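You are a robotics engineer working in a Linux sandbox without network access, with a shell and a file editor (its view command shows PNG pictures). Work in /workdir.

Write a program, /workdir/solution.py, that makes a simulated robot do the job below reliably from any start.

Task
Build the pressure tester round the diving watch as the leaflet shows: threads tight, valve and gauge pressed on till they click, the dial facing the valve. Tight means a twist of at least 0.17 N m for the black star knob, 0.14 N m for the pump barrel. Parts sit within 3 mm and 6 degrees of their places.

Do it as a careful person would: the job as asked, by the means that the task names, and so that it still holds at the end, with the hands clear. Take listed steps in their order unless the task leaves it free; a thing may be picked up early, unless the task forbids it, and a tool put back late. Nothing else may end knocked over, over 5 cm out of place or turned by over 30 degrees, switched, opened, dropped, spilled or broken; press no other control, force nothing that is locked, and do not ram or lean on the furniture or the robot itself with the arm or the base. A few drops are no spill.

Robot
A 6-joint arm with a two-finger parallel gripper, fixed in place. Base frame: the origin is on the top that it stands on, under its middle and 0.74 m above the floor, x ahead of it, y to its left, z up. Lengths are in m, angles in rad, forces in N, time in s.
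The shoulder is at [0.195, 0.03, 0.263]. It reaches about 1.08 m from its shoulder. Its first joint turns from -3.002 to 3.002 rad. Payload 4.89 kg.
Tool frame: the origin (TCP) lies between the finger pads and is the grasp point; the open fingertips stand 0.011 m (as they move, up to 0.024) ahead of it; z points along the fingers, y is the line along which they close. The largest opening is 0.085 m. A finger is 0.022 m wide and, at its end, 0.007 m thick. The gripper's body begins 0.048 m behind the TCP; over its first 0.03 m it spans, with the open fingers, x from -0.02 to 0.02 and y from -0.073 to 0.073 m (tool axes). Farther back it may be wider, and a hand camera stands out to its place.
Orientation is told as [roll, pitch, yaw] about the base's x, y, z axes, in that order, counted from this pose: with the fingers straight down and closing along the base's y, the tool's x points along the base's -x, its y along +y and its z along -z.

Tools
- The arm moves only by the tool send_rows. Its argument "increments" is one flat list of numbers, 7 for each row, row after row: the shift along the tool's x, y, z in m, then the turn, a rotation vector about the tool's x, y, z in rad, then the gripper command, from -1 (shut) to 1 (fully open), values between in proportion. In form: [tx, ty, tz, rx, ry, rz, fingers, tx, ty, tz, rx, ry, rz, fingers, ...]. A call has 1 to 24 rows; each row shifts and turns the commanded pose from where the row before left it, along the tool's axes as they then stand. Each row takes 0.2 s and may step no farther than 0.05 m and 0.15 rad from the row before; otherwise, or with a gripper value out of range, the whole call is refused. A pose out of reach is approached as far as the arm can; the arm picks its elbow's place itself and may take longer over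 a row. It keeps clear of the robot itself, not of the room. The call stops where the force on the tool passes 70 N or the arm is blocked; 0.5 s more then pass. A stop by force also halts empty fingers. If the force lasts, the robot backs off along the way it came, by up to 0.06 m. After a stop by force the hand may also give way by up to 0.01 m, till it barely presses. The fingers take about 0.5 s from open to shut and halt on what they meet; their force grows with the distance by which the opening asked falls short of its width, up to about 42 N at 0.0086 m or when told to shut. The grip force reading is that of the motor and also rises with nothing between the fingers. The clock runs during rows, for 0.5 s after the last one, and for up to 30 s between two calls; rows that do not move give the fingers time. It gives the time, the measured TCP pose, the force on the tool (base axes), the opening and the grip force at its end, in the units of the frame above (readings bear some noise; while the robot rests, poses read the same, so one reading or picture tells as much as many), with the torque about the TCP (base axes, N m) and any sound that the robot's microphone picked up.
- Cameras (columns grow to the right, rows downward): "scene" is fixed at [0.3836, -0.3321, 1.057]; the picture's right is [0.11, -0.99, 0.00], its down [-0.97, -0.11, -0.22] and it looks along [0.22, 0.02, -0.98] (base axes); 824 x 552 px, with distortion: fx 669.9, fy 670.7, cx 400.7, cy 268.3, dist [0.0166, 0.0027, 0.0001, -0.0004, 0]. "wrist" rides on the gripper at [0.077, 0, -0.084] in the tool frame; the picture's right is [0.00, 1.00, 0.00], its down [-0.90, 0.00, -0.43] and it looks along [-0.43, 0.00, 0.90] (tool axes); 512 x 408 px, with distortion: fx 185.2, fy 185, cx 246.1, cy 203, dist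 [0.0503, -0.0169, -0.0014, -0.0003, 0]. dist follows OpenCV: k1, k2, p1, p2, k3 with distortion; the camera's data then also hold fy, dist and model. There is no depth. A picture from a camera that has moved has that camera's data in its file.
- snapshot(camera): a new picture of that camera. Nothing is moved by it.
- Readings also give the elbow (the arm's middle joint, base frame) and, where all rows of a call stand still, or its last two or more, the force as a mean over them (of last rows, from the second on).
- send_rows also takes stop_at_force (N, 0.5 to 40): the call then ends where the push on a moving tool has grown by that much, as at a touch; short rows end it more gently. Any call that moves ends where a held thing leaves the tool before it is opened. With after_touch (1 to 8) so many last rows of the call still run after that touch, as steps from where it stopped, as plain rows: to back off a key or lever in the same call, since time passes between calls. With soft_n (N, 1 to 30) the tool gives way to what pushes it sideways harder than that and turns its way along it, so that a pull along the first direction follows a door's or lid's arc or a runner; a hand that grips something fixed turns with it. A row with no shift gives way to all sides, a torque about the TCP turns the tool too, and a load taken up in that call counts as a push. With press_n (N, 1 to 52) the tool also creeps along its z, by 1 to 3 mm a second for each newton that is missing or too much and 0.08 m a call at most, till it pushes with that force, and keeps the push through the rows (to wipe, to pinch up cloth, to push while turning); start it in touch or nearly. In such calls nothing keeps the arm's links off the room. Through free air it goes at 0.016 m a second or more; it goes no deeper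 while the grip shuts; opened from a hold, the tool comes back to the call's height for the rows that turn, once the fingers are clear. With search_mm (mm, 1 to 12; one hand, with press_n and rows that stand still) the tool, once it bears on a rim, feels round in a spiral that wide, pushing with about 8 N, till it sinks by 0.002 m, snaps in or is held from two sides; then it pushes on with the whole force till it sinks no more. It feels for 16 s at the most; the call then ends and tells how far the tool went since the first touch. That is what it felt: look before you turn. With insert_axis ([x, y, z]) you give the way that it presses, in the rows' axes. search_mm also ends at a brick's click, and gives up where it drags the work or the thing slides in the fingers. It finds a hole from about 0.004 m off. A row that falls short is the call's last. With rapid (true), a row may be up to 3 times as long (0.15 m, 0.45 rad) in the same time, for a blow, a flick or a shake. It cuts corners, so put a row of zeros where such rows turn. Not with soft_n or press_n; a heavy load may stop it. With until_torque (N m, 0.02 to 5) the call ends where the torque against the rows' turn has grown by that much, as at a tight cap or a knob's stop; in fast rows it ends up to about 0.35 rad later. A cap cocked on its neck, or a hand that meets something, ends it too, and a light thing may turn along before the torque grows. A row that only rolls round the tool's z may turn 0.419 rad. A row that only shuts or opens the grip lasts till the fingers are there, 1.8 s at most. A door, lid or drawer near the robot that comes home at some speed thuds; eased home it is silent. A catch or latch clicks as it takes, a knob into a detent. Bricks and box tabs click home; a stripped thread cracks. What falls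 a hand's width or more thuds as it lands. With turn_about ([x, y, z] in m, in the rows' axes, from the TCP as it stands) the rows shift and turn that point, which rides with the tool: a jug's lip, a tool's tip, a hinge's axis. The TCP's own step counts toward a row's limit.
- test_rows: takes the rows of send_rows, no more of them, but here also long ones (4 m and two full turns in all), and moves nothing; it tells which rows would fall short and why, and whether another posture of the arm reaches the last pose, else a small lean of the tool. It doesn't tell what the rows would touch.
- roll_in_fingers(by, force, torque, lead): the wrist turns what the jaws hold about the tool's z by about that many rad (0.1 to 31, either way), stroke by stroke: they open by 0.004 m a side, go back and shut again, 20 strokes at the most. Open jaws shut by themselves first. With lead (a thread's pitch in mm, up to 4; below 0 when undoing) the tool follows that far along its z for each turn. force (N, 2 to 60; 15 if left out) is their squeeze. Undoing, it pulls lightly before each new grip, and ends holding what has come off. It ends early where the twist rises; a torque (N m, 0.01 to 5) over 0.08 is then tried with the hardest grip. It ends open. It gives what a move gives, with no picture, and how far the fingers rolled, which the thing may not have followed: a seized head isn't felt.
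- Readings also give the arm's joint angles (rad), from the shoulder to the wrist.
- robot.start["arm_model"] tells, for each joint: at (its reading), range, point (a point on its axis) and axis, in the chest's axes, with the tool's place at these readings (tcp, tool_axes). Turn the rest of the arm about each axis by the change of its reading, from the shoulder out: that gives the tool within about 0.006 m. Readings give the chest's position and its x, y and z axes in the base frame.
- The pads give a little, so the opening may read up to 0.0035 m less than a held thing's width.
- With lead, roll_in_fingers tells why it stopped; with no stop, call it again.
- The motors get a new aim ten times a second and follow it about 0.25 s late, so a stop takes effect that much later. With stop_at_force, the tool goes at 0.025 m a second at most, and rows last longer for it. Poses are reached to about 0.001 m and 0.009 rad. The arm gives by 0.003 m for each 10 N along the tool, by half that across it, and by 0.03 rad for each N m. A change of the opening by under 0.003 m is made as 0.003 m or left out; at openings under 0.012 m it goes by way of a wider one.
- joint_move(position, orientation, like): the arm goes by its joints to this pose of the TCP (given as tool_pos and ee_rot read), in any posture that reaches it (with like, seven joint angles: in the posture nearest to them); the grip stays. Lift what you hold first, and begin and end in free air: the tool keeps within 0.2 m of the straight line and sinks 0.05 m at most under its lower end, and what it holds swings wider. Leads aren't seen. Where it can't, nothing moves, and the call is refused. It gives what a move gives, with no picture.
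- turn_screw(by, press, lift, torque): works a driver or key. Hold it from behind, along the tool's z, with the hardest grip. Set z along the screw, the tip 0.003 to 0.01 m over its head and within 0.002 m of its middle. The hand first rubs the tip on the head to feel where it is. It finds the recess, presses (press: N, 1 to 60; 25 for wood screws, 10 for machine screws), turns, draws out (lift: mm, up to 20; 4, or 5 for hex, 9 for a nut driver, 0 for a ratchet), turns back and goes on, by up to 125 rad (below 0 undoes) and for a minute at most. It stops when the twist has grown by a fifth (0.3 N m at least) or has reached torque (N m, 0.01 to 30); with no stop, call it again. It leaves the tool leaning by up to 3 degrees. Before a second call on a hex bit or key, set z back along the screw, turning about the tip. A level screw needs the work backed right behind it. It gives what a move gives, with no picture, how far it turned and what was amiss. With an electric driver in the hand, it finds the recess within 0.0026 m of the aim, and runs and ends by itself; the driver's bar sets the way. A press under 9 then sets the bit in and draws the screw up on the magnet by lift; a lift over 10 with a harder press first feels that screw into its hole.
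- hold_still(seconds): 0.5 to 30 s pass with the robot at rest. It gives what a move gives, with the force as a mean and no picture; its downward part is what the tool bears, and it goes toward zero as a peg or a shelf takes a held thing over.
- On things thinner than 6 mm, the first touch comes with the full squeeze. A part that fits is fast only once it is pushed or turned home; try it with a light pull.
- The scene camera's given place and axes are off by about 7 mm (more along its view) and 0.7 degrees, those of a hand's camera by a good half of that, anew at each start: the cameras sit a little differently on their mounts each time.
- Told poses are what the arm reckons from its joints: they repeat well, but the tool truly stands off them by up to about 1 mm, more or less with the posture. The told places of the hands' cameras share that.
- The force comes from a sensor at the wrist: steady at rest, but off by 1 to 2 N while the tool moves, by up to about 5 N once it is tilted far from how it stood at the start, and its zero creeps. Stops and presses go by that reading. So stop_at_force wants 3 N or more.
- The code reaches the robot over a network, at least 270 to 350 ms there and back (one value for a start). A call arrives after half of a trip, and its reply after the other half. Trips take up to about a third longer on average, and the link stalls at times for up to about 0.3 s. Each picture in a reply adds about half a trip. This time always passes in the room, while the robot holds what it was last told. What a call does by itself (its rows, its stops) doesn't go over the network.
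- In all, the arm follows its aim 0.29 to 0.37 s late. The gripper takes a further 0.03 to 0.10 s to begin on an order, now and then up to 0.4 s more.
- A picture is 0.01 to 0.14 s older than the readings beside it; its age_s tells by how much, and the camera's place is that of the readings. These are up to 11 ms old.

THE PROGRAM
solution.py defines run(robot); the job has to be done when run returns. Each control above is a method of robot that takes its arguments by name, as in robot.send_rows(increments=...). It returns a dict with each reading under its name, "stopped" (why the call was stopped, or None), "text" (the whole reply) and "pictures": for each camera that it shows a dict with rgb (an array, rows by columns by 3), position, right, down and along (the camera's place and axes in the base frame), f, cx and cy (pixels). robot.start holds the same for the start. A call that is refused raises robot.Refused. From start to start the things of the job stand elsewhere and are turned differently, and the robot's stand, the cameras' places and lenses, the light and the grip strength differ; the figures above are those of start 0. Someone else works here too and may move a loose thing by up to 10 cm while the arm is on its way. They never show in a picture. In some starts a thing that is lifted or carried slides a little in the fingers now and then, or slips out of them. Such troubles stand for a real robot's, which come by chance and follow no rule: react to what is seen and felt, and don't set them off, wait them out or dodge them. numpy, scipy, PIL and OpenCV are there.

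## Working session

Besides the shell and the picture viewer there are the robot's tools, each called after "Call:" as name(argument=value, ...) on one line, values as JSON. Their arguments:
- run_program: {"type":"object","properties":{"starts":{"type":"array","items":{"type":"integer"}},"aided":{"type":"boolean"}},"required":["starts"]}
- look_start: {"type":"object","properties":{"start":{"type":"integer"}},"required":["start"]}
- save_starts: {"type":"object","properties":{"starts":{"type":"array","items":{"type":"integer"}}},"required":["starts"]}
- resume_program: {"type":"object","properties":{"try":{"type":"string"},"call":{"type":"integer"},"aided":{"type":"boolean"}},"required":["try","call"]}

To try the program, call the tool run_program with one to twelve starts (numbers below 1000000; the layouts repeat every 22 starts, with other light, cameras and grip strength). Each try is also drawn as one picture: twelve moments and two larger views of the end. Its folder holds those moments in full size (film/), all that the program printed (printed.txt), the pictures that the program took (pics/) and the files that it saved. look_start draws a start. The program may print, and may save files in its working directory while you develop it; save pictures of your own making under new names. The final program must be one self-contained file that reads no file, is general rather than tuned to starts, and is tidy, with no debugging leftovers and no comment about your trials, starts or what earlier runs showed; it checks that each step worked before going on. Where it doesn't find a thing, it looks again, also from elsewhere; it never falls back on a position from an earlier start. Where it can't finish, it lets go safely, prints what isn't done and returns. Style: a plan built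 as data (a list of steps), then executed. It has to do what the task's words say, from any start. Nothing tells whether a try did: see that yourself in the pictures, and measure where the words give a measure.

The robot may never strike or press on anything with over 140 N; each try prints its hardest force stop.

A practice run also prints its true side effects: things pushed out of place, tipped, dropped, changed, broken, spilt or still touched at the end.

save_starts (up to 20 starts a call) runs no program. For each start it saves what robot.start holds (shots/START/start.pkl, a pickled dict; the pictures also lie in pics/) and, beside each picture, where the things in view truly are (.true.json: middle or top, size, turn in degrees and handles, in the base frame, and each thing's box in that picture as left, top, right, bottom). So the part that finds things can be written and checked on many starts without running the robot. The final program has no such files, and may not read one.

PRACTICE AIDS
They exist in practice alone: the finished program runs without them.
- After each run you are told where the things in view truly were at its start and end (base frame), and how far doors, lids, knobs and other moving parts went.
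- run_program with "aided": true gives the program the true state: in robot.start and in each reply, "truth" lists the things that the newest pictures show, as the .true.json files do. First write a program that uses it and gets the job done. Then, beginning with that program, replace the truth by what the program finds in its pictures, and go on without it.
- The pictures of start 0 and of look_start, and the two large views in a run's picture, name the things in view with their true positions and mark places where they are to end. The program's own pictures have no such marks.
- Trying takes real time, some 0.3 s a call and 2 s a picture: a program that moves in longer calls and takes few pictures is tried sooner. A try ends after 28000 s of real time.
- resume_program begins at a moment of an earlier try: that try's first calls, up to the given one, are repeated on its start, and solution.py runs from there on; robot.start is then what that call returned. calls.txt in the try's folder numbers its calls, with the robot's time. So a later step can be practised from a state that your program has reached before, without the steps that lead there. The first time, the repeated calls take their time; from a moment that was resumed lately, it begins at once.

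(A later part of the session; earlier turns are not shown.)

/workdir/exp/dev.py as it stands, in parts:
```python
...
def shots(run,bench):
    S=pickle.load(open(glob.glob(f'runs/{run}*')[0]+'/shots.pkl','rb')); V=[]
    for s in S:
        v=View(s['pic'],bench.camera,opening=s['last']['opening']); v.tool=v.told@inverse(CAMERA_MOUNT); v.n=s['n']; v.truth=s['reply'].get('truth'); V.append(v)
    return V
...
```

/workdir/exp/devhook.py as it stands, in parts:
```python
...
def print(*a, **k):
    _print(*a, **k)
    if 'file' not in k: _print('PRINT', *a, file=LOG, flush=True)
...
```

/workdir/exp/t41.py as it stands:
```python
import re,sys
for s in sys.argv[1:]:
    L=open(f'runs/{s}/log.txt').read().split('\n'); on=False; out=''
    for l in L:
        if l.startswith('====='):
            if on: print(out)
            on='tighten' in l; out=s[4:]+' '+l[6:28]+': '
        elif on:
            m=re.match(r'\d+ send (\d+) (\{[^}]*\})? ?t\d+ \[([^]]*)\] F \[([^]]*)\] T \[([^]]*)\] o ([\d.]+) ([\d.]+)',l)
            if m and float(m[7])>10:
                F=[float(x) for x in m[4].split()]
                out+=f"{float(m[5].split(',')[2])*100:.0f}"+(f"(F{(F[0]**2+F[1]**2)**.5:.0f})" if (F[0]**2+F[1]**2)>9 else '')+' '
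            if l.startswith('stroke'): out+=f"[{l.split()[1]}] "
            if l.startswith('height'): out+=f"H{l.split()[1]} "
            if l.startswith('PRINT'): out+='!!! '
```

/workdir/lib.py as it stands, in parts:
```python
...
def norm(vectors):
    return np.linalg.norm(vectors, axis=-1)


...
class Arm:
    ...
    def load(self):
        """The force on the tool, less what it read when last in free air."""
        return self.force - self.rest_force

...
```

```bash
cd /workdir && sed -n '/slide the plunger.* call/,$p' runs/019_start4/log.txt | grep -vE "snap|^> " | cut -c1-230 | sed -n '1,75p'
```

```text
===== 20 slide the plunger into the barrel call 928 t 1932.9
929 send 1  t1934 [281.6 630.1 178. ] F [ 1.2  0.6 -0.4] T [-0.06, 0.14, 0.01] o 32.4 0.1  
930 send 1  t1936 [281.6 630.1 178. ] F [ 1.1  0.7 -0.3] T [-0.08, 0.13, 0.01] o 85.2 0.0  
931 send 15  t1940 [323.5 918.1  95.4] F [0.6 1.8 1.1] T [-0.3, 0.05, 0.08] o 85.2 0.0  
933 send 23  t1946 [316.9 959.4 117.7] F [0.5 1.  0.3] T [-0.12, 0.06, 0.01] o 85.2 0.1  
935 send 22  t1952 [323.5 938.  112. ] F [0.1 1.1 0.9] T [-0.16, 0.0, -0.01] o 85.2 0.0  
located plunger 0.76 [323.9 972.4  45.4] err [-0.1 -0.6  0.4] tilt 0.9 true 0
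TAKE lean -30 hold 0 at [-10.    0.   98.7] cost 0.42 open 43.8 43.8 tilts [31, 29] to [280.5 630.2  49.8] tilt 1
937 send 1  t1956 [323.4 938.  111.8] F [-0.2  1.   1.1] T [-0.15, -0.04, -0.02] o 43.9 0.1  
938 send 23  t1961 [306.2 941.2 141.4] F [-0.1  1.1  0.7] T [-0.18, 0.0, -0.01] o 43.9 0.0  
940 send 4  t1964 [314.9 954.8 116.8] F [0.4 0.8 0. ] T [-0.09, 0.04, 0.02] o 43.9 0.0  
941 send 2  t1965 [313.4 954.2 115.4] F [0.5 1.7 0.3] T [-0.2, 0.08, 0.0] o 43.9 0.1  
942 send 2  t1966 [314.  955.2 116.5] F [0.  0.9 0.2] T [-0.13, 0.0, -0.01] o 43.9 0.0  
943 send 2  t1968 [314.6 954.5 116. ] F [ 1.   1.8 -0.3] T [-0.17, 0.1, 0.01] o 43.9 0.1  
944 send 3 {'stop_at_force': 5} t1969 [318.3 961.9 101.6] F [0.6 1.5 0.2] T [-0.19, 0.06, 0.01] o 43.9 0.0  
945 send 4 {'stop_at_force': 3} t1971 [317.7 963.3  98.6] F [0.5 1.9 0.2] T [-0.25, 0.05, -0.01] o 43.9 0.1  
reached 0.49 [ 0.9  0.9 -0.1] [-0.1 -0.1  0.1]
946 send 1  t1972 [317.7 963.3  98.8] F [0.1 2.2 0.3] T [-0.29, 0.02, -0.05] o 27.6 43.6  
947 send 3 {'stop_at_force': 8} t1974 [318.  963.9 110.8] F [ 1.   1.5 -0.2] T [-0.19, 0.13, 0.01] o 27.6 43.5  
948 send 4  t1976 [317.6 963.1 148.1] F [0.4 1.6 0.2] T [-0.22, 0.06, -0.03] o 27.6 43.3  
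in hand [-1.2  0.4  0.6] [ 1.1  0.6 -0.6] [0.43 0.52] err [-0.3 -0.5  0.9] tilt 0.9 true 1
950 send 22  t1982 [272.5 635.3 247. ] F [ 0.4  0.3 -0.9] T [-0.01, 0.02, 0.03] o 27.6 43.4  
in hand [-1.2  0.4  0.6] [ 1.1  0.6 -0.6] [0.53 0.55] err [-0.  -0.1  0.3] tilt 0.7 true 1
host seen 0.36 [-0.1  0.1 -0.6] [-0.1 -0.1  0. ] [213.5 558.7] 46.6
952 send 1  t1984 [270.9 634.8 246.6] F [ 0.8 -0.4 -0.9] T [0.06, 0.05, 0.06] o 27.6 43.4  
953 send 4 {'stop_at_force': 10} t1986 [271.9 634.6 219.9] F [ 0.5 -0.1 -1.5] T [0.01, -0.02, 0.07] o 27.6 43.7  
in hand [-1.2  0.4  0.6] [ 1.1  0.6 -0.6] [0.52 0.55] err [ 0.5 -0.7  0.7] tilt 0.7 true 1
host seen 0.34 [-0.1  0.  -0.2] [-0.  -0.1  0. ] [213.4 558.3] 46.6
955 send 1  t1987 [271.7 634.7 220. ] F [ 0.2  0.  -1.1] T [0.01, -0.03, 0.07] o 27.6 43.6  
956 send 1 {'stop_at_force': 10} t1988 [273.  634.2 217.8] F [ 0.8  0.5 -1.2] T [-0.07, 0.04, 0.01] o 27.6 43.5  
957 send 2  t1990 [272.1 634.6 217.7] F [ 0.7  0.2 -1. ] T [-0.01, 0.06, 0.02] o 27.6 43.4  
958 send 2  t1991 [271.  635.2 218.6] F [ 1.2  0.4 -0.5] T [0.0, 0.13, 0.01] o 27.6 43.3  
959 send 2  t1993 [271.6 633.6 218.5] F [ 1.   0.1 -0.5] T [0.01, 0.14, 0.04] o 27.6 43.0  
960 send 24 {'stop_at_force': 5} t1998 [271.9 634.8 170.9] F [-1.  -1.9 -0.5] T [0.01, 0.05, 0.13] o 27.6 43.7  
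961 send 13 {'stop_at_force': 5} t2002 [271.9 635.3 151.7] F [-0.5 -0.7 -0.2] T [0.03, -0.03, 0.09] o 27.6 43.3 stopped in row 12: the force on the tool chan 
inserted 3.7 [-1.5 -0.8  0.3]
962 send 11 {'stop_at_force': 15} t2004 [271.6 635.4 151.3] F [-2.2 -2.1  0.4] T [-0.06, 0.0, 0.02] o 27.6 43.3 stopped in row 8: the force on the tool chang 
lowered 15 3.3
963 send 1  t2005 [271.7 635.3 151.5] F [ 0.  -0.7 -0.8] T [-0.02, 0.1, 0.06] o 27.6 43.0  
  SHIFTED pump plunger 6 tilt 1 -> 0 z 0.092
964 send 4  t2007 [271.9 634.7 158.9] F [ 0.6 -0.5 -1.2] T [0.07, -0.01, 0.07] o 44.4 0.0  
965 send 4  t2009 [271.9 635.7 209.6] F [ 0.9  0.2 -0.2] T [0.01, 0.1, 0.01] o 44.4 0.1  
966 send 1  t2010 [272.  635.8 209.4] F [0.7 0.  0.1] T [0.06, 0.1, 0.04] o 44.4 0.0  
967 send 1  t2012 [272.  635.8 209.4] F [ 0.6 -0.2  0.3] T [0.08, 0.1, 0.05] o 85.2 0.1  
968 send 9  t2014 [290.9 629.4 174.3] F [ 0.4 -0.1  0.2] T [0.06, 0.02, 0.02] o 85.2 0.0  
970 send 24  t2021 [300.9 630.1 173. ] F [ 0.9 -0.6  0.1] T [0.11, 0.09, -0.03] o 85.2 0.1  
971 send 2  t2022 [301.1 630.1 172.9] F [1.2 0.5 0.5] T [-0.04, 0.11, 0.03] o 85.2 0.0  
973 send 24  t2028 [288.  639.5 168.3] F [ 0.2 -0.5 -0.8] T [0.08, 0.02, 0.0] o 85.2 0.0  
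974 send 14  t2032 [280.6 648.7 173.2] F [ 0.4 -0.5 -0.7] T [0.07, 0.01, 0.03] o 85.2 0.0  
inspected 0.82 [ 0.7 -2.9] 1.3 err [ 0.1  0.1 -0.1] tilt 1.2 true 0
PRINT slide the plunger into the barrel: the pump plunger does not sit right
976 send 2  t2035 [280.8 648.8 192.7] F [-0.1 -0.4 -1.2] T [0.03, -0.03, 0.02] o 85.2 0.1  
977 send 5  t2037 [281.3 620.1 166.2] F [-0.5  0.5  0. ] T [-0.05, -0.07, 0.03] o 85.2 0.1  
979 send 24  t2043 [281.  640.1 176.7] F [ 0.3  1.3 -0.2] T [-0.15, 0.02, 0.03] o 85.2 0.1  
980 send 4  t2045 [280.8 641.2 166.4] F [ 0.3  0.9 -0.7] T [-0.1, 0.01, 0.03] o 85.2 0.0  
982 send 15  t2050 [296.9 630.6 165.3] F [-0.4 -0.2  0.6] T [0.05, -0.09, 0.0] o 85.2 0.1  
located plunger 0.81 [281.4 629.5  92.2] err [ 0.4 -0.5  0.2] tilt 0.9 true 0
TAKE lean 0 hold 0 at [ 0.   0.  98.8] cost 0.16 open 43.8 43.8 tilts [1, 1] to [280.6 629.6  49.8] tilt 1
984 send 1  t2053 [296.9 630.7 165.3] F [-0.5 -0.2  0.4] T [0.06, -0.11, 0.0] o 43.7 0.2  
985 send 6  t2055 [280.2 629.9 196.3] F [ 0.9  0.7 -0.4] T [-0.06, 0.09, 0.0] o 43.7 0.2  
987 send 4  t2058 [280.2 629.6 165.3] F [-0.3  0.7 -0.4] T [-0.07, -0.07, 0.04] o 43.7 0.1  
988 send 2  t2059 [280.2 629.5 166.2] F [ 0.1  0.3 -0.3] T [0.0, 0.0, 0.04] o 43.7 0.1  
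989 send 2  t2060 [280.2 629.5 166.1] F [ 0.1 -0.5 -0.2] T [0.11, 0.0, 0.03] o 43.7 0.1  
990 send 2  t2062 [280.3 629.5 166.1] F [ 0.5 -0.5 -0.6] T [0.1, 0.03, 0.02] o 43.7 0.0  
991 send 3 {'stop_at_force': 5} t2063 [280.8 629.3 148.6] F [0.4 1.  0.5] T [-0.12, 0.02, 0.04] o 43.7 0.1  
992 send 3 {'stop_at_force': 3} t2065 [280.7 630.4 145.6] F [1.2 0.6 0.2] T [-0.05, 0.13, 0.04] o 43.7 0.1  
reached 0.7 [ 0.2 -0.6  0.3] [ 0.2 -0.2 -0.4]
993 send 1  t2066 [280.8 630.4 145.7] F [1.2 0.7 0.8] T [-0.06, 0.16, 0.04] o 27.1 43.4  
994 send 4 {'stop_at_force': 8} t2068 [280.7 630.3 157.9] F [ 0.9 -0.1 -1.1] T [0.05, 0.1, 0.0] o 27.1 43.9  
995 send 4  t2070 [280.6 630.1 195.9] F [ 0.6  0.4 -1.6] T [-0.01, 0.06, 0.02] o 27.1 43.4  
in hand [-0.1  0.  -0.1] [-0. -0.  0.] [0.46 0.5 ] err [ 1.1 -0.2  0.1] tilt 0.9 true 0
in hand [-0.1  0.  -0.1] [-0. -0.  0.] [0.47 0.5 ] err [ 1.1 -0.2 -0. ] tilt 0.9 true 0
host seen 0.39 [0.1 0.2 0.6] [-0.1  0.1 -0. ] [213.  557.9] 46.7
998 send 24  t2074 [278.8 631.  195.9] F [ 2.3 -0.3  0. ] T [-0.06, -0.03, 0.03] o 27.1 43.2  {'out of reach, approached as far as the arm can': 'row 12 (row 12: joint 6 at its end (1 is at the shoulder); short by 0.001 m and 0.07
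PRINT slide the plunger into the barrel: a pose was out of reach
```

```bash
cd /workdir && ls runs/019_start3 runs/019_start3/film | head -40; cat exp/dev.py | head -60; cat mont.py
```

```text
runs/019_start3:
calls.txt
film
film.png
job_0.pkl
job_1.pkl
job_2.pkl
job_3.pkl
job_4.pkl
job_5.pkl
job_99.pkl
log.txt
pics
printed.txt
shots.pkl
solution.py

runs/019_start3/film:
00_0s.png
01_46s.png
02_79s.png
03_148s.png
04_238s.png
05_416s.png
06_578s.png
07_808s.png
08_1014s.png
09_1249s.png
10_1510s.png
11_1847s.png
import sys; sys.path.insert(0,'/workdir')
from lib import *
import pickle,time,glob
from mont import mont
np.set_printoptions(precision=3,suppress=True,linewidth=200)
def load(path):
    d=pickle.load(open(path,'rb')); cam=Camera(); sc=Camera()
    for l in d['log']:
        l['view']=View(l['pic'],cam,l['pose'],l['opening']) if l['cam']=='wrist' else View(l['pic'],sc)
    d['cam']=cam; d['scene']=sc; d['T']={t['name']:t for t in d['start']['truth']}
    return d
def base_truth(d):
    t=d['T']['tester base']; return shift(np.array(t['centre'])*[1,1,0])@turn(Z,t['yaw']*DEG)@shift([-0.0303,0.0024,0])
def bgr(view): return np.clip(view.image[...,::-1]*(165/WHITE_LEVEL),0,255).astype(np.uint8)
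def overlay(view,items,centre=None,half=None,size=400,reach=2):
    if centre is None:
        s,p=items[0]; lo,hi=s.at(p).bounds(); centre=(lo.min(0)+hi.max(0))/2; half=half or norm(hi.max(0)-lo.min(0))*0.6
    c,dep=view.project(centre); k=size/(2*half*view.focal/dep)
    M=np.array([[k,0,size/2-k*c[0]],[0,k,size/2-k*c[1]]])
    im=cv2.warpAffine(bgr(view),M,(size,size),flags=cv2.INTER_CUBIC)
    for s,p in items:
        m=match_edges(view,s,p,reach)
        if m is None: continue
        px=view.project(apply(p,m.points))[0]*k+M[:,2]
        for q,w,o in zip(px,m.weights,m.offsets):
            cv2.circle(im,(int(round(q[0]*8)),int(round(q[1]*8))),8,(0,255,0) if w>0.1 and abs(o)<0.7 else (255,0,255),-1,cv2.LINE_AA,3)
    return im

def calibrated(s,run='009'):
    import os
    d=load(f'runs/{run}_start{s}/data.pkl'); f=f'runs/{run}_start{s}/cal.pkl'
    if os.path.exists(f): d['cam'].error,d['scene'].error,d['base']=pickle.load(open(f,'rb'))
    else:
        V=[l['view'] for l in d['log'] if l['cam']=='wrist']; K=spread_of((5,5,0.3),(0.05,0.05,2))
        B=fit(V[:6],BASE,base_truth(d),(10,8,6,4,3),known=K,camera=d['cam']); d['base']=fit(V,BASE,B,(3,2,2),known=K,camera=d['cam'])
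        pickle.dump((d['cam'].error,d['scene'].error,d['base']),open(f,'wb'))
    d['V']=[l['view'] for l in d['log'] if l['cam']=='wrist']
    return d
SOL={'black seal ring':RING,'watch stand':STAND,'diving watch':WATCH,'clear cylinder':CYLINDER,'orange lip seal':LIP_SEAL,'chamber lid':LID,'pump plunger':PLUNGER,'black star knob':KNOB,'pressure gauge':GAUGE,'red bleed valve':VALVE,'pump barrel':BARREL}
def middle(s):
    p=s.skin(0.002); return (p.min(0)+p.max(0))/2

KINDS = {k.name: k for k in (ring, stand, watch, cylinder, lip_seal, lid, knob, valve, gauge, barrel, plunger, base, leaflet, seal_board, pump_board, knob_board, gear_board)}
def mm(v): return np.round(np.array(v) / MM, 1)
def st(p):
    s = to_step(p); return f'{mm(s[:3])} {np.round(s[3:] / DEG, 1)}'
def state(run,tag):
    d=pickle.load(open(glob.glob(f'runs/{run}*')[0]+f'/state_{tag}.pkl','rb'))
    bench = Bench.__new__(Bench); bench.camera = Camera()
    bench.camera.error, bench.camera.mat, bench.fixtures = d['error'], d['mat'], Solid(*d['fixtures'])
    bench.leaflet=d.get('leaflet'); bench.things = [Thing(KINDS[n], p, s) for n, p, s in d['things']]; bench.base = next(t for t in bench.things if t.kind is base)
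    return bench
def shots(run,bench):
    S=pickle.load(open(glob.glob(f'runs/{run}*')[0]+'/shots.pkl','rb')); V=[]
    for s in S:
        v=View(s['pic'],bench.camera,opening=s['last']['opening']); v.tool=v.told@inverse(CAMERA_MOUNT); v.n=s['n']; v.truth=s['reply'].get('truth'); V.append(v)
    return V
def get(bench,kind): return next(t for t in bench.things if t.kind is kind)

import lib, os
import cv2,numpy as np,glob,sys
def mont(ims,cols,out):
    h,w=ims[0].shape[:2]
    ims=list(ims)+[np.zeros_like(ims[0])]*((-len(ims))%cols)
    cv2.imwrite(out,np.vstack([np.hstack(ims[i:i+cols]) for i in range(0,len(ims),cols)]))
```

```bash
cd /workdir && sed -n '60,100p' exp/dev.py; python3 -c "
import cv2,numpy as np
a=cv2.imread('runs/019_start3/film/00_0s.png');b=cv2.imread('runs/019_start3/film/07_808s.png');print(a.shape)
s=cv2.imread('shots/3/pics/000_scene.png') if __import__('os').path.exists('shots/3/pics/000_scene.png') else None
print(None if s is None else s.shape)
h=480
r=lambda x:cv2.resize(x,(int(x.shape[1]*h/x.shape[0]),h))
cv2.imwrite('v/a.png',np.hstack([r(b)]+([r(s)] if s is not None else [])))
"; ls shots/3 shots/3/pics
```

```text
import lib, os
class Spy:
    pass
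def job_of(run, number):
    class Loader(pickle.Unpickler):
        def persistent_load(self, p):
            return getattr(lib, p[1]) if p[0] == 'cls' else KINDS[p[1]] if p[0] == 'kind' else None if p[0] == 'robot' else HOLDS[KINDS[p[1]]][p[2]]
    return Loader(open(f'runs/{run}/job_{number}.pkl', 'rb')).load()[1]
def views(run, camera, first=0, last=None):
    S = pickle.load(open(f'runs/{run}/shots.pkl', 'rb'))
    files = sorted((f for f in glob.glob(f'runs/{run}/pics/*.png') if not os.path.basename(f).startswith('000_')), key=lambda f: int(os.path.basename(f).split('_')[0]))
    import json
    k0 = next(k for k, f in enumerate(files) if norm(np.subtract(json.load(open(f[:-3] + 'json'))['position'], S[0]['pic']['position'])) < 3e-4)
    files = files[k0:]
    V = []
    for i, (s, f) in list(enumerate(zip(S, files)))[first:last]:
        if s['cam'] != 'wrist': continue
        v = View(dict(s['pic'], rgb=cv2.imread(f)[..., ::-1]), camera, opening=s['opening']); v.tool = v.told @ inverse(CAMERA_MOUNT); v.n = s['n']; v.i = i; v.truth = s['truth']; V.append(v)
    return V
def truths(V):
    TT = {}
    for v in V:
        for n in KINDS:
            x = [t for t in v.truth or [] if t['name'] == n]
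            if x and len(x) >= len(TT.get(n, [])): TT[n] = x
    return TT
(400, 640, 3)
(552, 824, 3)
shots/3:
pics
start.pkl

shots/3/pics:
000_scene.json
000_scene.png
000_scene.true.json
000_wrist.json
000_wrist.png
000_wrist.true.json
```

View /workdir/v/a.png

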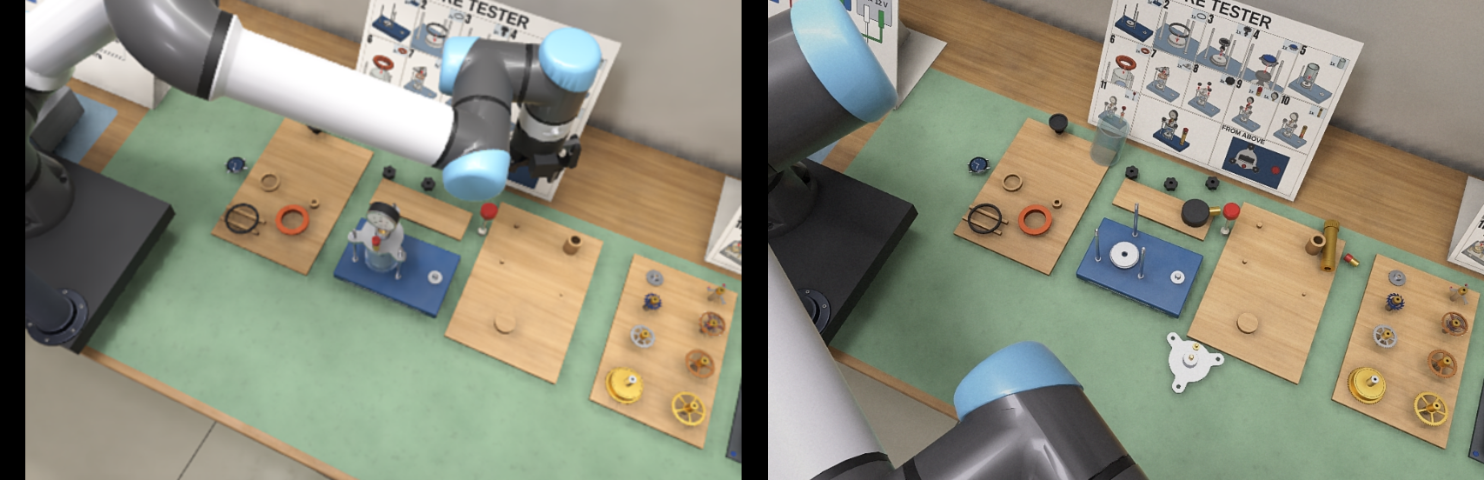

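```bash
cd /workdir && cat > exp/t42.py <<'E'
import re,sys,pickle,numpy as np
for run in sys.argv[1:]:
    S=pickle.load(open(f'runs/{run}/shots.pkl','rb'))
    out=[];cur=None;pos=None
    for l in open(f'runs/{run}/log.txt'):
        if l.startswith('====='):
            cur=l[6:30] if ('knob' in l or 'barrel' in l or 'level' in l) else None
            if cur: out.append('\n  '+cur+':')
        if not cur: continue
        m=re.match(r'\d+ send .* t\d+ \[([^\]]*)\]',l)
        if m: pos=np.array(m.group(1).split(),float)
        if l.startswith('inserted'): out.append('ins'+l.split()[1])
        if l.startswith('stroke'): out.append(l.split()[1]+('!' if 'True' in l else ''))
        m=re.match(r'\d+ snap (\d+)',l)
        if m: last=int(m.group(1))
        if l.startswith('height'):
            T=S[last]['truth']; k=[t for t in T if t['name'] in('black star knob','pump barrel')]
            k=min(k,key=lambda t:np.linalg.norm(np.array(t['centre'][:2])*1000-pos[:2]))
            L=[t for t in T if t['name']=='chamber lid']
            out.append(f"[z{k['centre'][2]*1000:.0f} lid{L[0]['centre'][2]*1000:.0f}/{L[0]['tilt']}]" if L else f"[z{k['centre'][2]*1000:.0f}]")
    print(run,' '.join(out))
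E
python3 exp/t42.py 019_start0 019_start4 019_start6 019_start9 | cut -c1-260; grep -h cpu runs/019_start*/log.txt | tr '\n' ' '; grep -c SURVEY runs/019_start*/log.txt | tr '\n' ' '
```

```text
019_start0 
  7 run knob 1 down its ro: ins2.1 [z134 lid130/1] 5.8 5.7 2.1 [z132 lid130/1] 
  8 run knob 2 down its ro: ins2.2 [z134 lid130/1] 5.8 5.8 2.9 [z132 lid130/1] 
  9 run knob 3 down its ro: ins1.8 [z134 lid130/1] 5.8 5.2 [z132 lid130/0] 
  10 tighten knob 3 call 4: 5.0 5.0 5.0 5.0 5.0 0.4! [z128 lid132/3] 
  11 tighten knob 2 call 5: 1.4! 0.7! 0.6! 0.1! 0.1! 0.1! 0.1! 1.8! 0.6! 0.3! 0.1! 0.1! 0.0! 0.0! 0.0! 0.1! 0.0! 0.0! [z129 lid130/1] 
  12 tighten knob 1 call 6: 5.0 5.0 4.9! 0.2! 0.0! 0.1! 0.0! 0.0! [z129 lid130/0] 
  13 tighten knob 3 call 7: 0.1! 0.1! [z129 lid130/1] 
  14 tighten knob 2 call 7: 0.6! 0.0! 0.0! [z129 lid130/0] 
  15 check that the lid is: 
  18 screw the pump barrel: ins4.3 [z74 lid130/0] 5.8 5.1 [z72 lid130/0] 
  19 tighten the pump barr: 3.0! [z71 lid130/0] 
  20 slide the plunger int: ins2.6 ins-3.2 ins62.8
019_start4 
  7 run knob 1 down its ro: ins6.0 [z135 lid130/0] 5.8 5.8 5.8 1.4 [z132 lid130/0] 5.8 4.4 [z130 lid130/0] 
  8 run knob 2 down its ro: ins5.2 [z134 lid130/0] 5.8 5.8 5.8 1.5 [z131 lid130/0] 5.8 3.8 [z130 lid130/0] 
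  9 run knob 3 down its ro: ins5.6 [z134 lid130/0] 5.8 5.8 5.8 1.4 [z131 lid130/0] 5.8 0.7 [z130 lid130/0] 
  10 tighten knob 3 call 5: 5.0 5.0 0.7! [z129 lid131/1] 
  11 tighten knob 2 call 5: 5.0! 0.0! [z129 lid130/0] 
  12 tighten knob 1 call 5: 5.0 3.1! [z129 lid130/0] 
  13 tighten knob 3 call 6: 0.0! [z129 lid130/0] 
  14 tighten knob 2 call 6: 0.1! [z129 lid130/0] 
  15 check that the lid is: 
  18 screw the pump barrel: ins5.2 [z75 lid130/0] 5.8 5.8 1.0 [z72 lid130/0] 
  19 tighten the pump barr: 3.2! [z71 lid130/0] 
  20 slide the plunger int: ins3.7 ins2.6 ins63.8 ins1.4
019_start6 
  7 run knob 1 down its ro: ins1.4 [z135 lid130/0] 5.8 5.5 [z133 lid130/0] 3.3 [z132 lid130/0] 
  8 run knob 2 down its ro: ins2.7 [z135 lid130/0] 5.8 5.8 5.8 1.5 [z132 lid130/0] 
  9 run knob 3 down its ro: ins2.0 [z135 lid130/0] 5.8 5.8 5.8 1.5 [z132 lid130/0] 2.9 [z131 lid130/0] 
  10 tighten knob 3 call 4: 5.0 5.0 5.0 2.3! [z128 lid132/3] 0.0! 0.0! [z128 lid132/3] 
  11 tighten knob 2 call 5: 0.6! 0.5! 0.5! 0.1! 0.2! 5.0 0.1! 0.1! 0.1! 0.0! 0.0! 0.0! 0.0! 0.1! 0.0! 0.1! 0.0! 0.0! [z129 lid130/1] 0.0! [z129 lid130/1] 
  12 tighten knob 1 call 7: 5.0 5.0 5.0 3.5! [z129 lid130/0] 
  13 tighten knob 3 call 7: 0.0! [z129 lid130/0] 0.0! [z129 lid130/0] 0.0! [z129 lid130/0] 0.0! [z129 lid130/0] 0.0! [z129 lid130/0]
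019_start9 
  7 run knob 1 down its ro: ins4.1 [z134 lid130/0] 5.8 5.8 5.8 1.4 [z131 lid130/0] 5.8 1.7 [z130 lid130/0] 
  8 run knob 2 down its ro: ins5.2 [z134 lid130/0] 5.8 5.8 5.8 1.5 [z131 lid130/0] 5.8 3.6 [z130 lid130/0] 
  9 run knob 3 down its ro: ins5.5 [z134 lid130/0] 5.8 5.8 5.8 1.4 [z131 lid130/0] 5.8 3.4 [z130 lid130/0] 
  10 tighten knob 3 call 5: 5.0 3.1! [z129 lid131/1] 
  11 tighten knob 2 call 5: 5.0 0.1! 0.0! [z129 lid130/0] 
  12 tighten knob 1 call 5: 5.0 2.3! [z129 lid130/0] 
  13 tighten knob 3 call 6: 0.0! [z129 lid130/0] 
  14 tighten knob 2 call 6: 0.1! [z129 lid130/0] 
  15 check that the lid is:
cpu 136.358595644 cpu 146.14725149 cpu 187.829305554 cpu 62.024238445 cpu 442.387056031 cpu 197.545063617 cpu 213.944603342 cpu 98.880575915 cpu 82.89358121 cpu 170.037132405 cpu 96.103524562 runs/019_start0/log.txt:1 runs/019_start1/log.txt:2 runs/019_start11/log.txt:4 runs/019_start13/log.txt:1 runs/019_start2/log.txt:0 runs/019_start3/log.txt:14 runs/019_start4/log.txt:3 runs/019_start5/log.txt:3 runs/019_start6/log.txt:1 runs/019_start7/log.txt:1 runs/019_start8/log.txt:1 runs/019_start9/log.txt:1 
```

```bash
cd /workdir && python3 exp/t41.py 019_start0 019_start4 019_start9 2>&1 | cut -c1-420 | head -40; sed -n '/tighten knob 1 call/,/tighten knob 3 call 6/p' runs/019_start4/log.txt | grep -vE "snap|^> " | cut -c1-230 | tail -22
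```

```text
start0 10 tighten knob 3 call: 1(F9) 0(F7) [5.0] 1(F9) 0(F5) [5.0] 2(F9) -2(F9) [5.0] 1(F6) 0(F4) [5.0] 2(F10) 7(F6) [5.0] -14 [0.4] 9 15 16 16 15 16(F4) 17(F4) 21(F4) H-2.3 
start0 11 tighten knob 2 call: -19 [1.4] 14 3 -23 [0.7] 16 4 -18 [0.6] 7 5 -14 [0.1] 6 5 -17 [0.1] 16 12 5 -15 [0.1] 5 4 -15 [0.1] 12 15 25 12 5 -9 [1.8] 5 7 -12 [0.6] 9 10 9 6 -14 [0.3] 9 9 6 -13 [0.1] 5 8 -14 [0.1] 9 13 -13 [0.0] 7 6 -8 [0.0] 6 10 !!! -13 [0.0] 9 7 -17 [0.1] 7 7 -17 [0.0] 9 9 13 9(F4) 9(F5) 15(F3) 16(F3) 10(F4) 12(F4) 12(F3) 15(F6) 10(F7) 13(F6) 16(F6) 16(F7) 15(F6) 14(F6) 14(F6) 16(F6) 17(F6) 18(F
start0 12 tighten knob 1 call: 1(F5) 1(F6) [5.0] 1(F6) 1 1(F6) 0(F6) [5.0] 0(F8) -14 [4.9] -14 [0.2] 5 9 -19 [0.0] 7 11 -17 [0.1] 11 7 -18 [0.0] 9 9 14 17 12 5 -33 [0.0] 24 16 32 H-1.7 
start0 13 tighten knob 3 call: -46 [0.1] 4 31 -30 [0.1] 21 41 H-2.5 
start0 14 tighten knob 2 call: -12 [0.6] 5 5 -20 [0.0] 8 7 -22 [0.0] 13 14 18 23 21 22 23 23 23 25 H-2.7 
start0 19 tighten the pump ba: 10(F4) 1 [3.0] 60 H0.0 
start4 10 tighten knob 3 call: 2(F5) 1(F5) [5.0] 1(F4) -1 [5.0] -5 [0.7] 10 15 15 23 H-1.7 
start4 11 tighten knob 2 call: 5(F3) -9 [5.0] -9 [0.0] 11 11 14 15 19(F4) 26(F4) 20(F5) 16(F5) 11(F3) 25(F4) 23(F6) H-0.9 
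start4 12 tighten knob 1 call: 0(F3) 0 [5.0] 7 -15 [3.1] 19 19 26 27 H-1.5 
start4 13 tighten knob 3 call: -26 [0.0] 48 H-2.2 
start4 14 tighten knob 2 call: -13 [0.1] 14 17 31 H-2.0 
start4 19 tighten the pump ba: 4(F3) -19 [3.2] 23 25 H-0.3 
start9 10 tighten knob 3 call: 5(F5) 5(F4) [5.0] 5(F4) -9 [3.1] 11 18 24 24 H-1.0 
start9 11 tighten knob 2 call: 8(F5) 14(F6) [5.0] -9 [0.1] 14 14 13 19(F5) 21(F5) 22(F5) 27(F5) 21(F4) 11(F5) -22 [0.0] 26 27 H-1.3 
start9 12 tighten knob 1 call: 4 4 [5.0] -14 [2.3] 18 16 27 28 H-1.6 
start9 13 tighten knob 3 call: -33 [0.0] 28 23 18 41 H-2.1 
start9 14 tighten knob 2 call: -12 [0.1] 17 26 22 42 H-2.1 
592 send 3 {'stop_at_force': 5} t1274 [179.4 590.  153.7] F [0.2 1.2 1.2] T [-0.15, 0.01, -0.01] o 31.2 0.1  
593 send 2  t1275 [179.9 591.  152.7] F [0.8 0.9 0.7] T [-0.13, 0.08, -0.01] o 31.2 0.0  
594 send 4  t1277 [179.4 591.4 153. ] F [0.6 0.4 0.1] T [-0.07, 0.05, 0.0] o 31.2 0.2  
595 send 24 {'until_torque': 0.175} t1283 [179.5 590.9 153. ] F [-0.2 -3.2  1.4] T [-0.1, 0.0, 0.0] o 24.5 40.3  
596 send 20 {'until_torque': 0.175} t1288 [179.5 591.1 152.6] F [1.  0.1 0.4] T [0.01, 0.13, 0.0] o 24.5 40.1  
stroke 5.0 False
597 send 2  t1290 [179.5 591.1 152.5] F [0.9 0.1 0.3] T [0.0, 0.12, 0.0] o 31.2 0.1  
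598 send 13  t1293 [179.4 591.  152.4] F [1.1 0.7 0.5] T [-0.1, 0.14, -0.01] o 31.2 0.0  
599 send 24 {'until_torque': 0.175} t1299 [179.3 590.6 152.1] F [0.7 0.2 0.6] T [0.06, 0.17, 0.07] o 24.5 48.1  
600 send 20 {'until_torque': 0.175} t1302 [179.3 590.7 152. ] F [0.5 0.3 0.3] T [-0.06, 0.03, -0.15] o 24.5 47.8 stopped in row 5: the torque grew by the amou 
stroke 3.1 True
601 send 1  t1303 [179.3 590.7 152. ] F [1.3 0.7 1.4] T [-0.17, 0.15, 0.19] o 24.5 48.0  
602 send 2  t1304 [179.3 590.7 152. ] F [ 0.8 -0.2  0.3] T [0.12, 0.11, 0.19] o 24.5 48.0  
603 send 2  t1306 [179.3 590.7 152. ] F [-0.4 -0.4  1.9] T [-0.01, -0.09, 0.26] o 24.5 47.5  
604 send 1  t1307 [179.3 590.8 151.9] F [1.7 2.2 0.7] T [-0.04, 0.13, 0.27] o 24.5 47.3  
605 send 1  t1308 [179.3 590.8 151.9] F [0.7 0.4 0.8] T [-0.04, 0.07, 0.01] o 31.2 0.0  
tightened
606 send 1  t1309 [179.3 590.8 151.9] F [0.5 0.4 0.7] T [-0.04, 0.05, 0.01] o 31.2 0.0  
host seen 0.42 [0.  0.  0.5] [-0.1  0.3  0. ] [212.8 558.2] 46.6
height -1.5 0.5 err [ 0.8 -0.5  0. ] tilt 0.3 true 0
608 send 3  t1312 [179.5 591.  192.1] F [ 0.9  1.  -0.4] T [-0.14, 0.1, -0.01] o 31.2 0.0  
===== 13 tighten knob 3 call 608 t 1311.6
```

```bash
cd /workdir && for s in 0 1 4 5 8 9 13 3; do echo "--- $s"; awk '/press the valve on call/,/screw the pump.* call/' runs/019_start$s/log.txt | grep -B1 -A1 -E "search_mm" | grep -v "^--" | sed -E 's/T \[[^]]*\]//; s/stopped in row [0-9]+: the force on the tool chan/STOP/' | cut -c1-330; done
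```

```text
--- 0
864 send 13 {'stop_at_force': 5} t1770 [ 557.1 -393.5  156.8] F [-3.4 -0.4  6.9]  o 13.6 31.8 STOPg 
865 send 3 {'press_n': 10, 'search_mm': 3} t1781 [ 558.  -393.6  149.3] F [-3.4 -1.5  9. ]  o 13.9 32.2 stopped in row 3: it sank and bears again, or {'the tool went since the first touch': [0.0013, 0.0003, -0.005]}
866 send 1  t1782 [ 558.2 -393.5  150.2] F [-3.4 -1.   8.1]  o 13.9 31.6  
--- 1
726 send 12 {'stop_at_force': 5} t1503 [ 195.7 -561.3  156.1] F [-0.2  0.8  0.3]  o 13.6 37.4 STOPg 
727 send 3 {'press_n': 10, 'search_mm': 3} t1515 [ 193.3 -563.   150.6] F [ 2.1 -1.   0.4]  o 14.0 37.4 stopped in row 3: it sank and bears again, or {'the tool went since the first touch': [-0.0022, -0.0015, -0.0051]}
728 send 1  t1516 [ 193.  -562.8  151.5] F [ 4.1 -0.8 -2.6]  o 14.0 37.1  
777 send 15 {'stop_at_force': 5} t1611 [ 257.4 -547.9  192.8] F [ 1.   1.6 -1.9]  o 50.0 45.3 STOPg 
778 send 3 {'press_n': 10, 'search_mm': 3} t1629 [ 255.1 -546.4  185.4] F [1.7 1.4 5.3]  o 49.6 45.0  {'the tool went since the first touch': [-0.0025, 0.0014, -0.0009]}
779 send 1  t1630 [ 254.9 -546.5  185.6] F [0.4 1.4 3.1]  o 49.6 45.3  
--- 4
767 send 14 {'stop_at_force': 5} t1620 [244.8 529.5 160.1] F [0.4 1.9 1.8]  o 13.9 36.4 STOPg 
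768 send 3 {'press_n': 10, 'search_mm': 3} t1632 [247.2 525.8 155.6] F [2.3 2.4 2.4]  o 13.9 36.7 stopped in row 3: it sank and bears again, or {'the tool went since the first touch': [0.0029, -0.0036, -0.0045]}
769 send 1  t1634 [247.3 525.8 156.7] F [1.  2.8 1.3]  o 13.9 36.3  
--- 5
841 send 13 {'stop_at_force': 5} t1700 [ 222.9 -448.9  165.9] F [-0.9  1.5  1.1]  o 13.6 31.7 STOPg 
842 send 3 {'press_n': 10, 'search_mm': 3} t1714 [ 224.7 -447.8  158.7] F [0.1 2.3 4. ]  o 14.0 30.0 stopped in row 3: it sank and bears again, or {'the tool went since the first touch': [0.0016, 0.0008, -0.0053]}
843 send 1  t1715 [ 224.8 -447.7  159.4] F [-1.5  0.2  0.9]  o 14.0 30.0  
--- 8
755 send 12 {'stop_at_force': 5} t1600 [ 541.2 -232.6  158.9] F [-1.1 -0.8  2.3]  o 13.6 30.1 STOPg 
756 send 3 {'press_n': 10, 'search_mm': 3} t1618 [ 541.8 -233.7  153.6] F [-2.2  2.8  1.9]  o 13.9 31.2 stopped in row 3: it sank and bears again, or {'the tool went since the first touch': [0.0008, -0.001, -0.0053]}
757 send 1  t1619 [ 541.9 -233.7  154.3] F [-0.9  2.9  1.3]  o 13.9 31.3  
837 send 13 {'stop_at_force': 5} t1770 [ 545.7 -242.5  168.7] F [-1.7  0.6  2.8]  o 13.9 33.5 STOPg 
838 send 3 {'press_n': 10, 'search_mm': 3} t1778 [ 545.4 -245.5  165.8] F [0.  0.5 2.9]  o 13.9 33.9 stopped in row 3: it sank and bears again, or {'the tool went since the first touch': [-0.0002, -0.0028, -0.002]}
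839 send 1  t1779 [ 545.4 -245.3  166.9] F [-0.5  0.3  1.6]  o 13.9 33.7  
922 send 14 {'stop_at_force': 5} t1941 [ 556.6 -272.7  202.9] F [-0.5  0.5  2.1]  o 49.6 38.9 STOPg 
923 send 3 {'press_n': 10, 'search_mm': 3} t1946 [ 555.8 -273.6  194.4] F [-0.8  1.3  5.7]  o 49.6 38.9 stopped in row 3: it sank and bears again, or {'the tool went since the first touch': [-0.001, -0.0009, -0.0084]}
924 send 1  t1947 [ 555.7 -273.6  194.9] F [-0.3  0.9  1.8]  o 49.6 39.6  
--- 9
677 send 13 {'stop_at_force': 5} t1403 [736.9 203.6 161.2] F [-2.2  3.   3.1]  o 14.1 43.3 STOPg 
678 send 3 {'press_n': 10, 'search_mm': 3} t1418 [738.1 205.2 153.7] F [-1.7  2.2  1.4]  o 13.4 43.6 stopped in row 3: it sank and bears again, or {'the tool went since the first touch': [0.0014, 0.0015, -0.0073]}
679 send 1  t1420 [738.2 205.3 153.8] F [-2.5  1.1 -4.7]  o 13.4 43.1  
--- 13
156 send 14 {'stop_at_force': 5} t341 [ 200.7 -563.1  151.1] F [1.2 3.3 1.9]  o 13.6 31.1 STOPg 
157 send 3 {'press_n': 10, 'search_mm': 3} t358 [ 202.4 -564.7  147.2] F [-6.2  4.3  8.4]  o 13.9 32.3  {'the tool went since the first touch': [0.0017, -0.0017, -0.0039]}
158 send 1  t360 [ 202.5 -564.5  147.8] F [-4.4  4.2  4.7]  o 13.9 31.4  
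--- 3
196 send 14 {'stop_at_force': 5} t465 [ 199.3 -571.   147.5] F [-4.1 -2.7 -3.2]  o 13.7 39.3 STOPg 
197 send 3 {'press_n': 10, 'search_mm': 3} t483 [ 200.1 -572.   141.3] F [ 0.  -3.4  4.3]  o 14.0 39.7  {'the tool went since the first touch': [0.0007, -0.0012, -0.0062]}
198 send 1  t484 [ 200.1 -572.   141.3] F [-0.3 -3.7  4.1]  o 14.0 39.8  
```

```bash
cd /workdir && for s in 0 4 6; do echo "--- $s"; awk '/run knob 1.* call/,/run knob 2.* call/' runs/019_start$s/log.txt | grep -E "TAKE|located|in hand|host seen|inserted|height|stop_at_force': 5|reached|until_torque': 0.12" | sed -E 's/T \[[^]]*\]//' | cut -c1-170 | head -15; done; grep -h "^located" runs/01[789]*/log.txt | awk '{print $2,$3}' | sort | awk '{a[$1]=a[$1]" "int($2*100)} END{for(k in a) print k,a[k]}' | cut -c1-200
```

```text
--- 0
located knob 0.71 [ 494.3 -248.     6.1] err [ 0.3 -1.  -1.9] tilt 1.5 true 0
TAKE lean 0 hold 0 at [ 0.   0.  31.2] cost 0.08 open 40.5 40.5 tilts [2, 0] to [ 490.9 -327.   127. ] tilt 0
342 send 3 {'stop_at_force': 5} t739 [ 495.3 -247.3   31.6] F [-0.3  0.3  0.7]  o 40.8 0.1  
reached 0.76 [-0.8 -0.1  0.2] [-0.2 -0.1 -0. ]
in hand [ 1.   0.4 -0.1] [ 0.1 -1.4  0.2] [0.69 0.75] err [ 0.3 -1.1 -2.2] tilt 2.5 true 1
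in hand [ 1.   0.4 -0.1] [ 0.1 -1.4  0.2] [0.77 0.78] err [-0.6 -0.9 -2.2] tilt 0.2 true 2
host seen 0.63 [0.  0.  0.9] [ 0.2  0.1 -0. ] [ 523. -360.] 45.2
in hand [ 1.   0.4 -0.1] [ 0.1 -1.4  0.2] [0.63 0.63] err [-0.1 -1.1 -1.7] tilt 0.3 true 2
host seen 0.64 [0.  0.  0.7] [ 0.3  0.1 -0. ] [ 522.9 -360.1] 45.2
360 send 17 {'stop_at_force': 5} t775 [ 491.5 -325.6  155.8] F [-0.1  0.3  1.4]  o 24.8 41.3 stopped in row 16: the force on the tool chan 
inserted 2.1 [-0.4  0.2  0.2]
361 send 24 {'until_torque': 0.12} t780 [ 491.6 -327.8  155.3] F [-2.5  9.5  2.6]  o 24.8 41.1  
362 send 14 {'until_torque': 0.12} t784 [ 490.3 -326.3  154.7] F [-0.8  2.5 -1.7]  o 24.8 40.9  
host seen 0.64 [0.  0.  0.4] [ 0.3  0.3 -0. ] [ 522.6 -360.4] 45.7
height 2.5 0.65 err [ 0.7 -1.1 -0.8] tilt 0.4 true 0
--- 4
located knob 0.66 [154.7 671.5  15.8] err [-0.3 -0.5 -0.2] tilt 0.8 true 0
TAKE lean 0 hold 0 at [ 0.   0.  28.7] cost 0.00 open 40.5 40.5 tilts [1, 0] to [185.6 591.1 127. ] tilt 0
307 send 3 {'stop_at_force': 5} t642 [154.6 671.5  39.8] F [0.3 0.6 0.8]  o 40.8 0.1  
reached 0.73 [ 0.2 -0.8  0.8] [ 0.1 -0.1 -0. ]
in hand [-1.1 -0.1  0. ] [ 0.1  0.3 -0.1] [0.54 0.71] err [-1.3 -0.5 -0.8] tilt 1.1 true 1
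in hand [-1.1 -0.1  0. ] [ 0.1  0.3 -0.1] [0.67 0.68] err [-0.   0.3 -1.2] tilt 0.2 true 0
host seen 0.59 [0.  0.  0.7] [-0.1  0.1  0. ] [217.6 557.6] 43.9
in hand [-1.1 -0.1  0. ] [ 0.1  0.3 -0.1] [0.54 0.55] err [ 0.3 -0.3 -0.9] tilt 0.2 true 0
host seen 0.56 [0.  0.  0.4] [-0.1  0.   0. ] [217.4 557.7] 43.9
321 send 17 {'stop_at_force': 5} t665 [185.7 590.9 156.9] F [ 1.4  1.8 -0.3]  o 24.7 48.1 stopped in row 9: the force on the tool chang 
inserted 6.0 [ 1.2  1.1 -0.3]
322 send 23 {'until_torque': 0.12} t671 [185.7 591.4 157.2] F [ 0.9  1.2 -0.2]  o 24.7 48.0  
host seen 0.43 [ 0.   0.  -0.4] [-0.  -0.1 -0. ] [217.7 557.6] 43.9
height 5.1 0.5 err [-0.4 -1.4 -0.2] tilt 0.1 true 0
host seen 0.44 [ 0.   0.  -0.5] [ 0.  -0.1  0. ] [217.7 557.8] 43.9
--- 6
located knob 0.74 [ 292.  -610.2    5.9] err [ 1.  -0.2 -2.1] tilt 0.9 true 0
TAKE lean 0 hold 0 at [ 0.   0.  31.2] cost 0.11 open 40.5 40.5 tilts [1, 0] to [ 179.5 -602.5  127. ] tilt 0
358 send 3 {'stop_at_force': 5} t767 [ 290.6 -610.4   32.5] F [-0.6  0.1  0.3]  o 40.7 0.1  
reached 0.73 [0.2 0.  1.1] [ 0.2 -0.   0.1]
in hand [ 0.2  0.  -0.1] [ 0.  -2.2 -0.3] [0.68 0.73] err [ 0.6 -1.  -3.2] tilt 2.4 true 0
in hand [ 0.2 -0.  -0.1] [ 0.  -2.2 -0.3] [0.66 0.67] err [-0.  -0.9 -2.8] tilt 0.3 true 2
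host seen 0.61 [0.  0.  0.3] [ 0.1  0.1 -0. ] [ 171.1 -556.9] -168.2
in hand [ 0.2  0.  -0.1] [ 0.  -2.2 -0.3] [0.56 0.56] err [ 0.3 -0.3 -2.8] tilt 0.4 true 2
host seen 0.55 [0.  0.  0.5] [ 0.1  0.1 -0. ] [ 171.1 -556.9] -168.2
374 send 17 {'stop_at_force': 5} t792 [ 178.3 -602.4  154.7] F [-0.6  0.1  0.5]  o 24.8 35.8 stopped in row 14: the force on the tool chan 
inserted 1.4 [-0.5 -0.4  0.2]
375 send 15 {'until_torque': 0.12} t796 [ 178.5 -601.6  154.5] F [-1.7  0.5  0.5]  o 24.8 37.0  
host seen 0.48 [ 0.   0.  -0.2] [ 0.3  0.2 -0. ] [ 171.6 -557.9] -168.1
height 2.1 0.49 err [ 1.4 -0.3 -2.7] tilt 0.4 true 0
host seen 0.47 [ 0.   0.  -0.1] [ 0.2  0.2 -0. ] [ 171.1 -558.1] -168.1
gauge  64 67 68 69 69 70 70 72 74 74 75 76 76 77 77 77 77 77 77 77 77 78 78 78 78 78
stand  66 74 76 76 78 83 83 85
barrel  67 67 69 71 72 73 73 73 75 78 80 80 81 83
watch  57 60 62 62 67 68 69 71 71 71 71 72
lid  46 63 63 63 64 65 65 65 65 66 66 66 68 68 68 69
ring  54 55 57 57 60 61 62 63 70 70 71 71 72 72 74 75 75 76 79
plunger  60 61 64 64 70 71 71 72 75 76 76 78 80 80 81 81 82 82 82 82 83 83 85 85 85 86 86
knob  56 56 60 63 66 66 67 68 69 70 71 71 71 72 72 73 73 73 74 74 75 75 75 76 76 76
cylinder  50 52 55 56 56 59 59 59 59 63 64 65 65 65 70 72
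seal  71 73 74 75 76 77 79 80 81
valve  47 50 51 54 60 60 60 61 61 61 61 61 61 61 62 62 64 65 65 70 70 70 70 70 73 73 73 73 73 74 74 75 75 75 76 76 76 76 78 78 79
```

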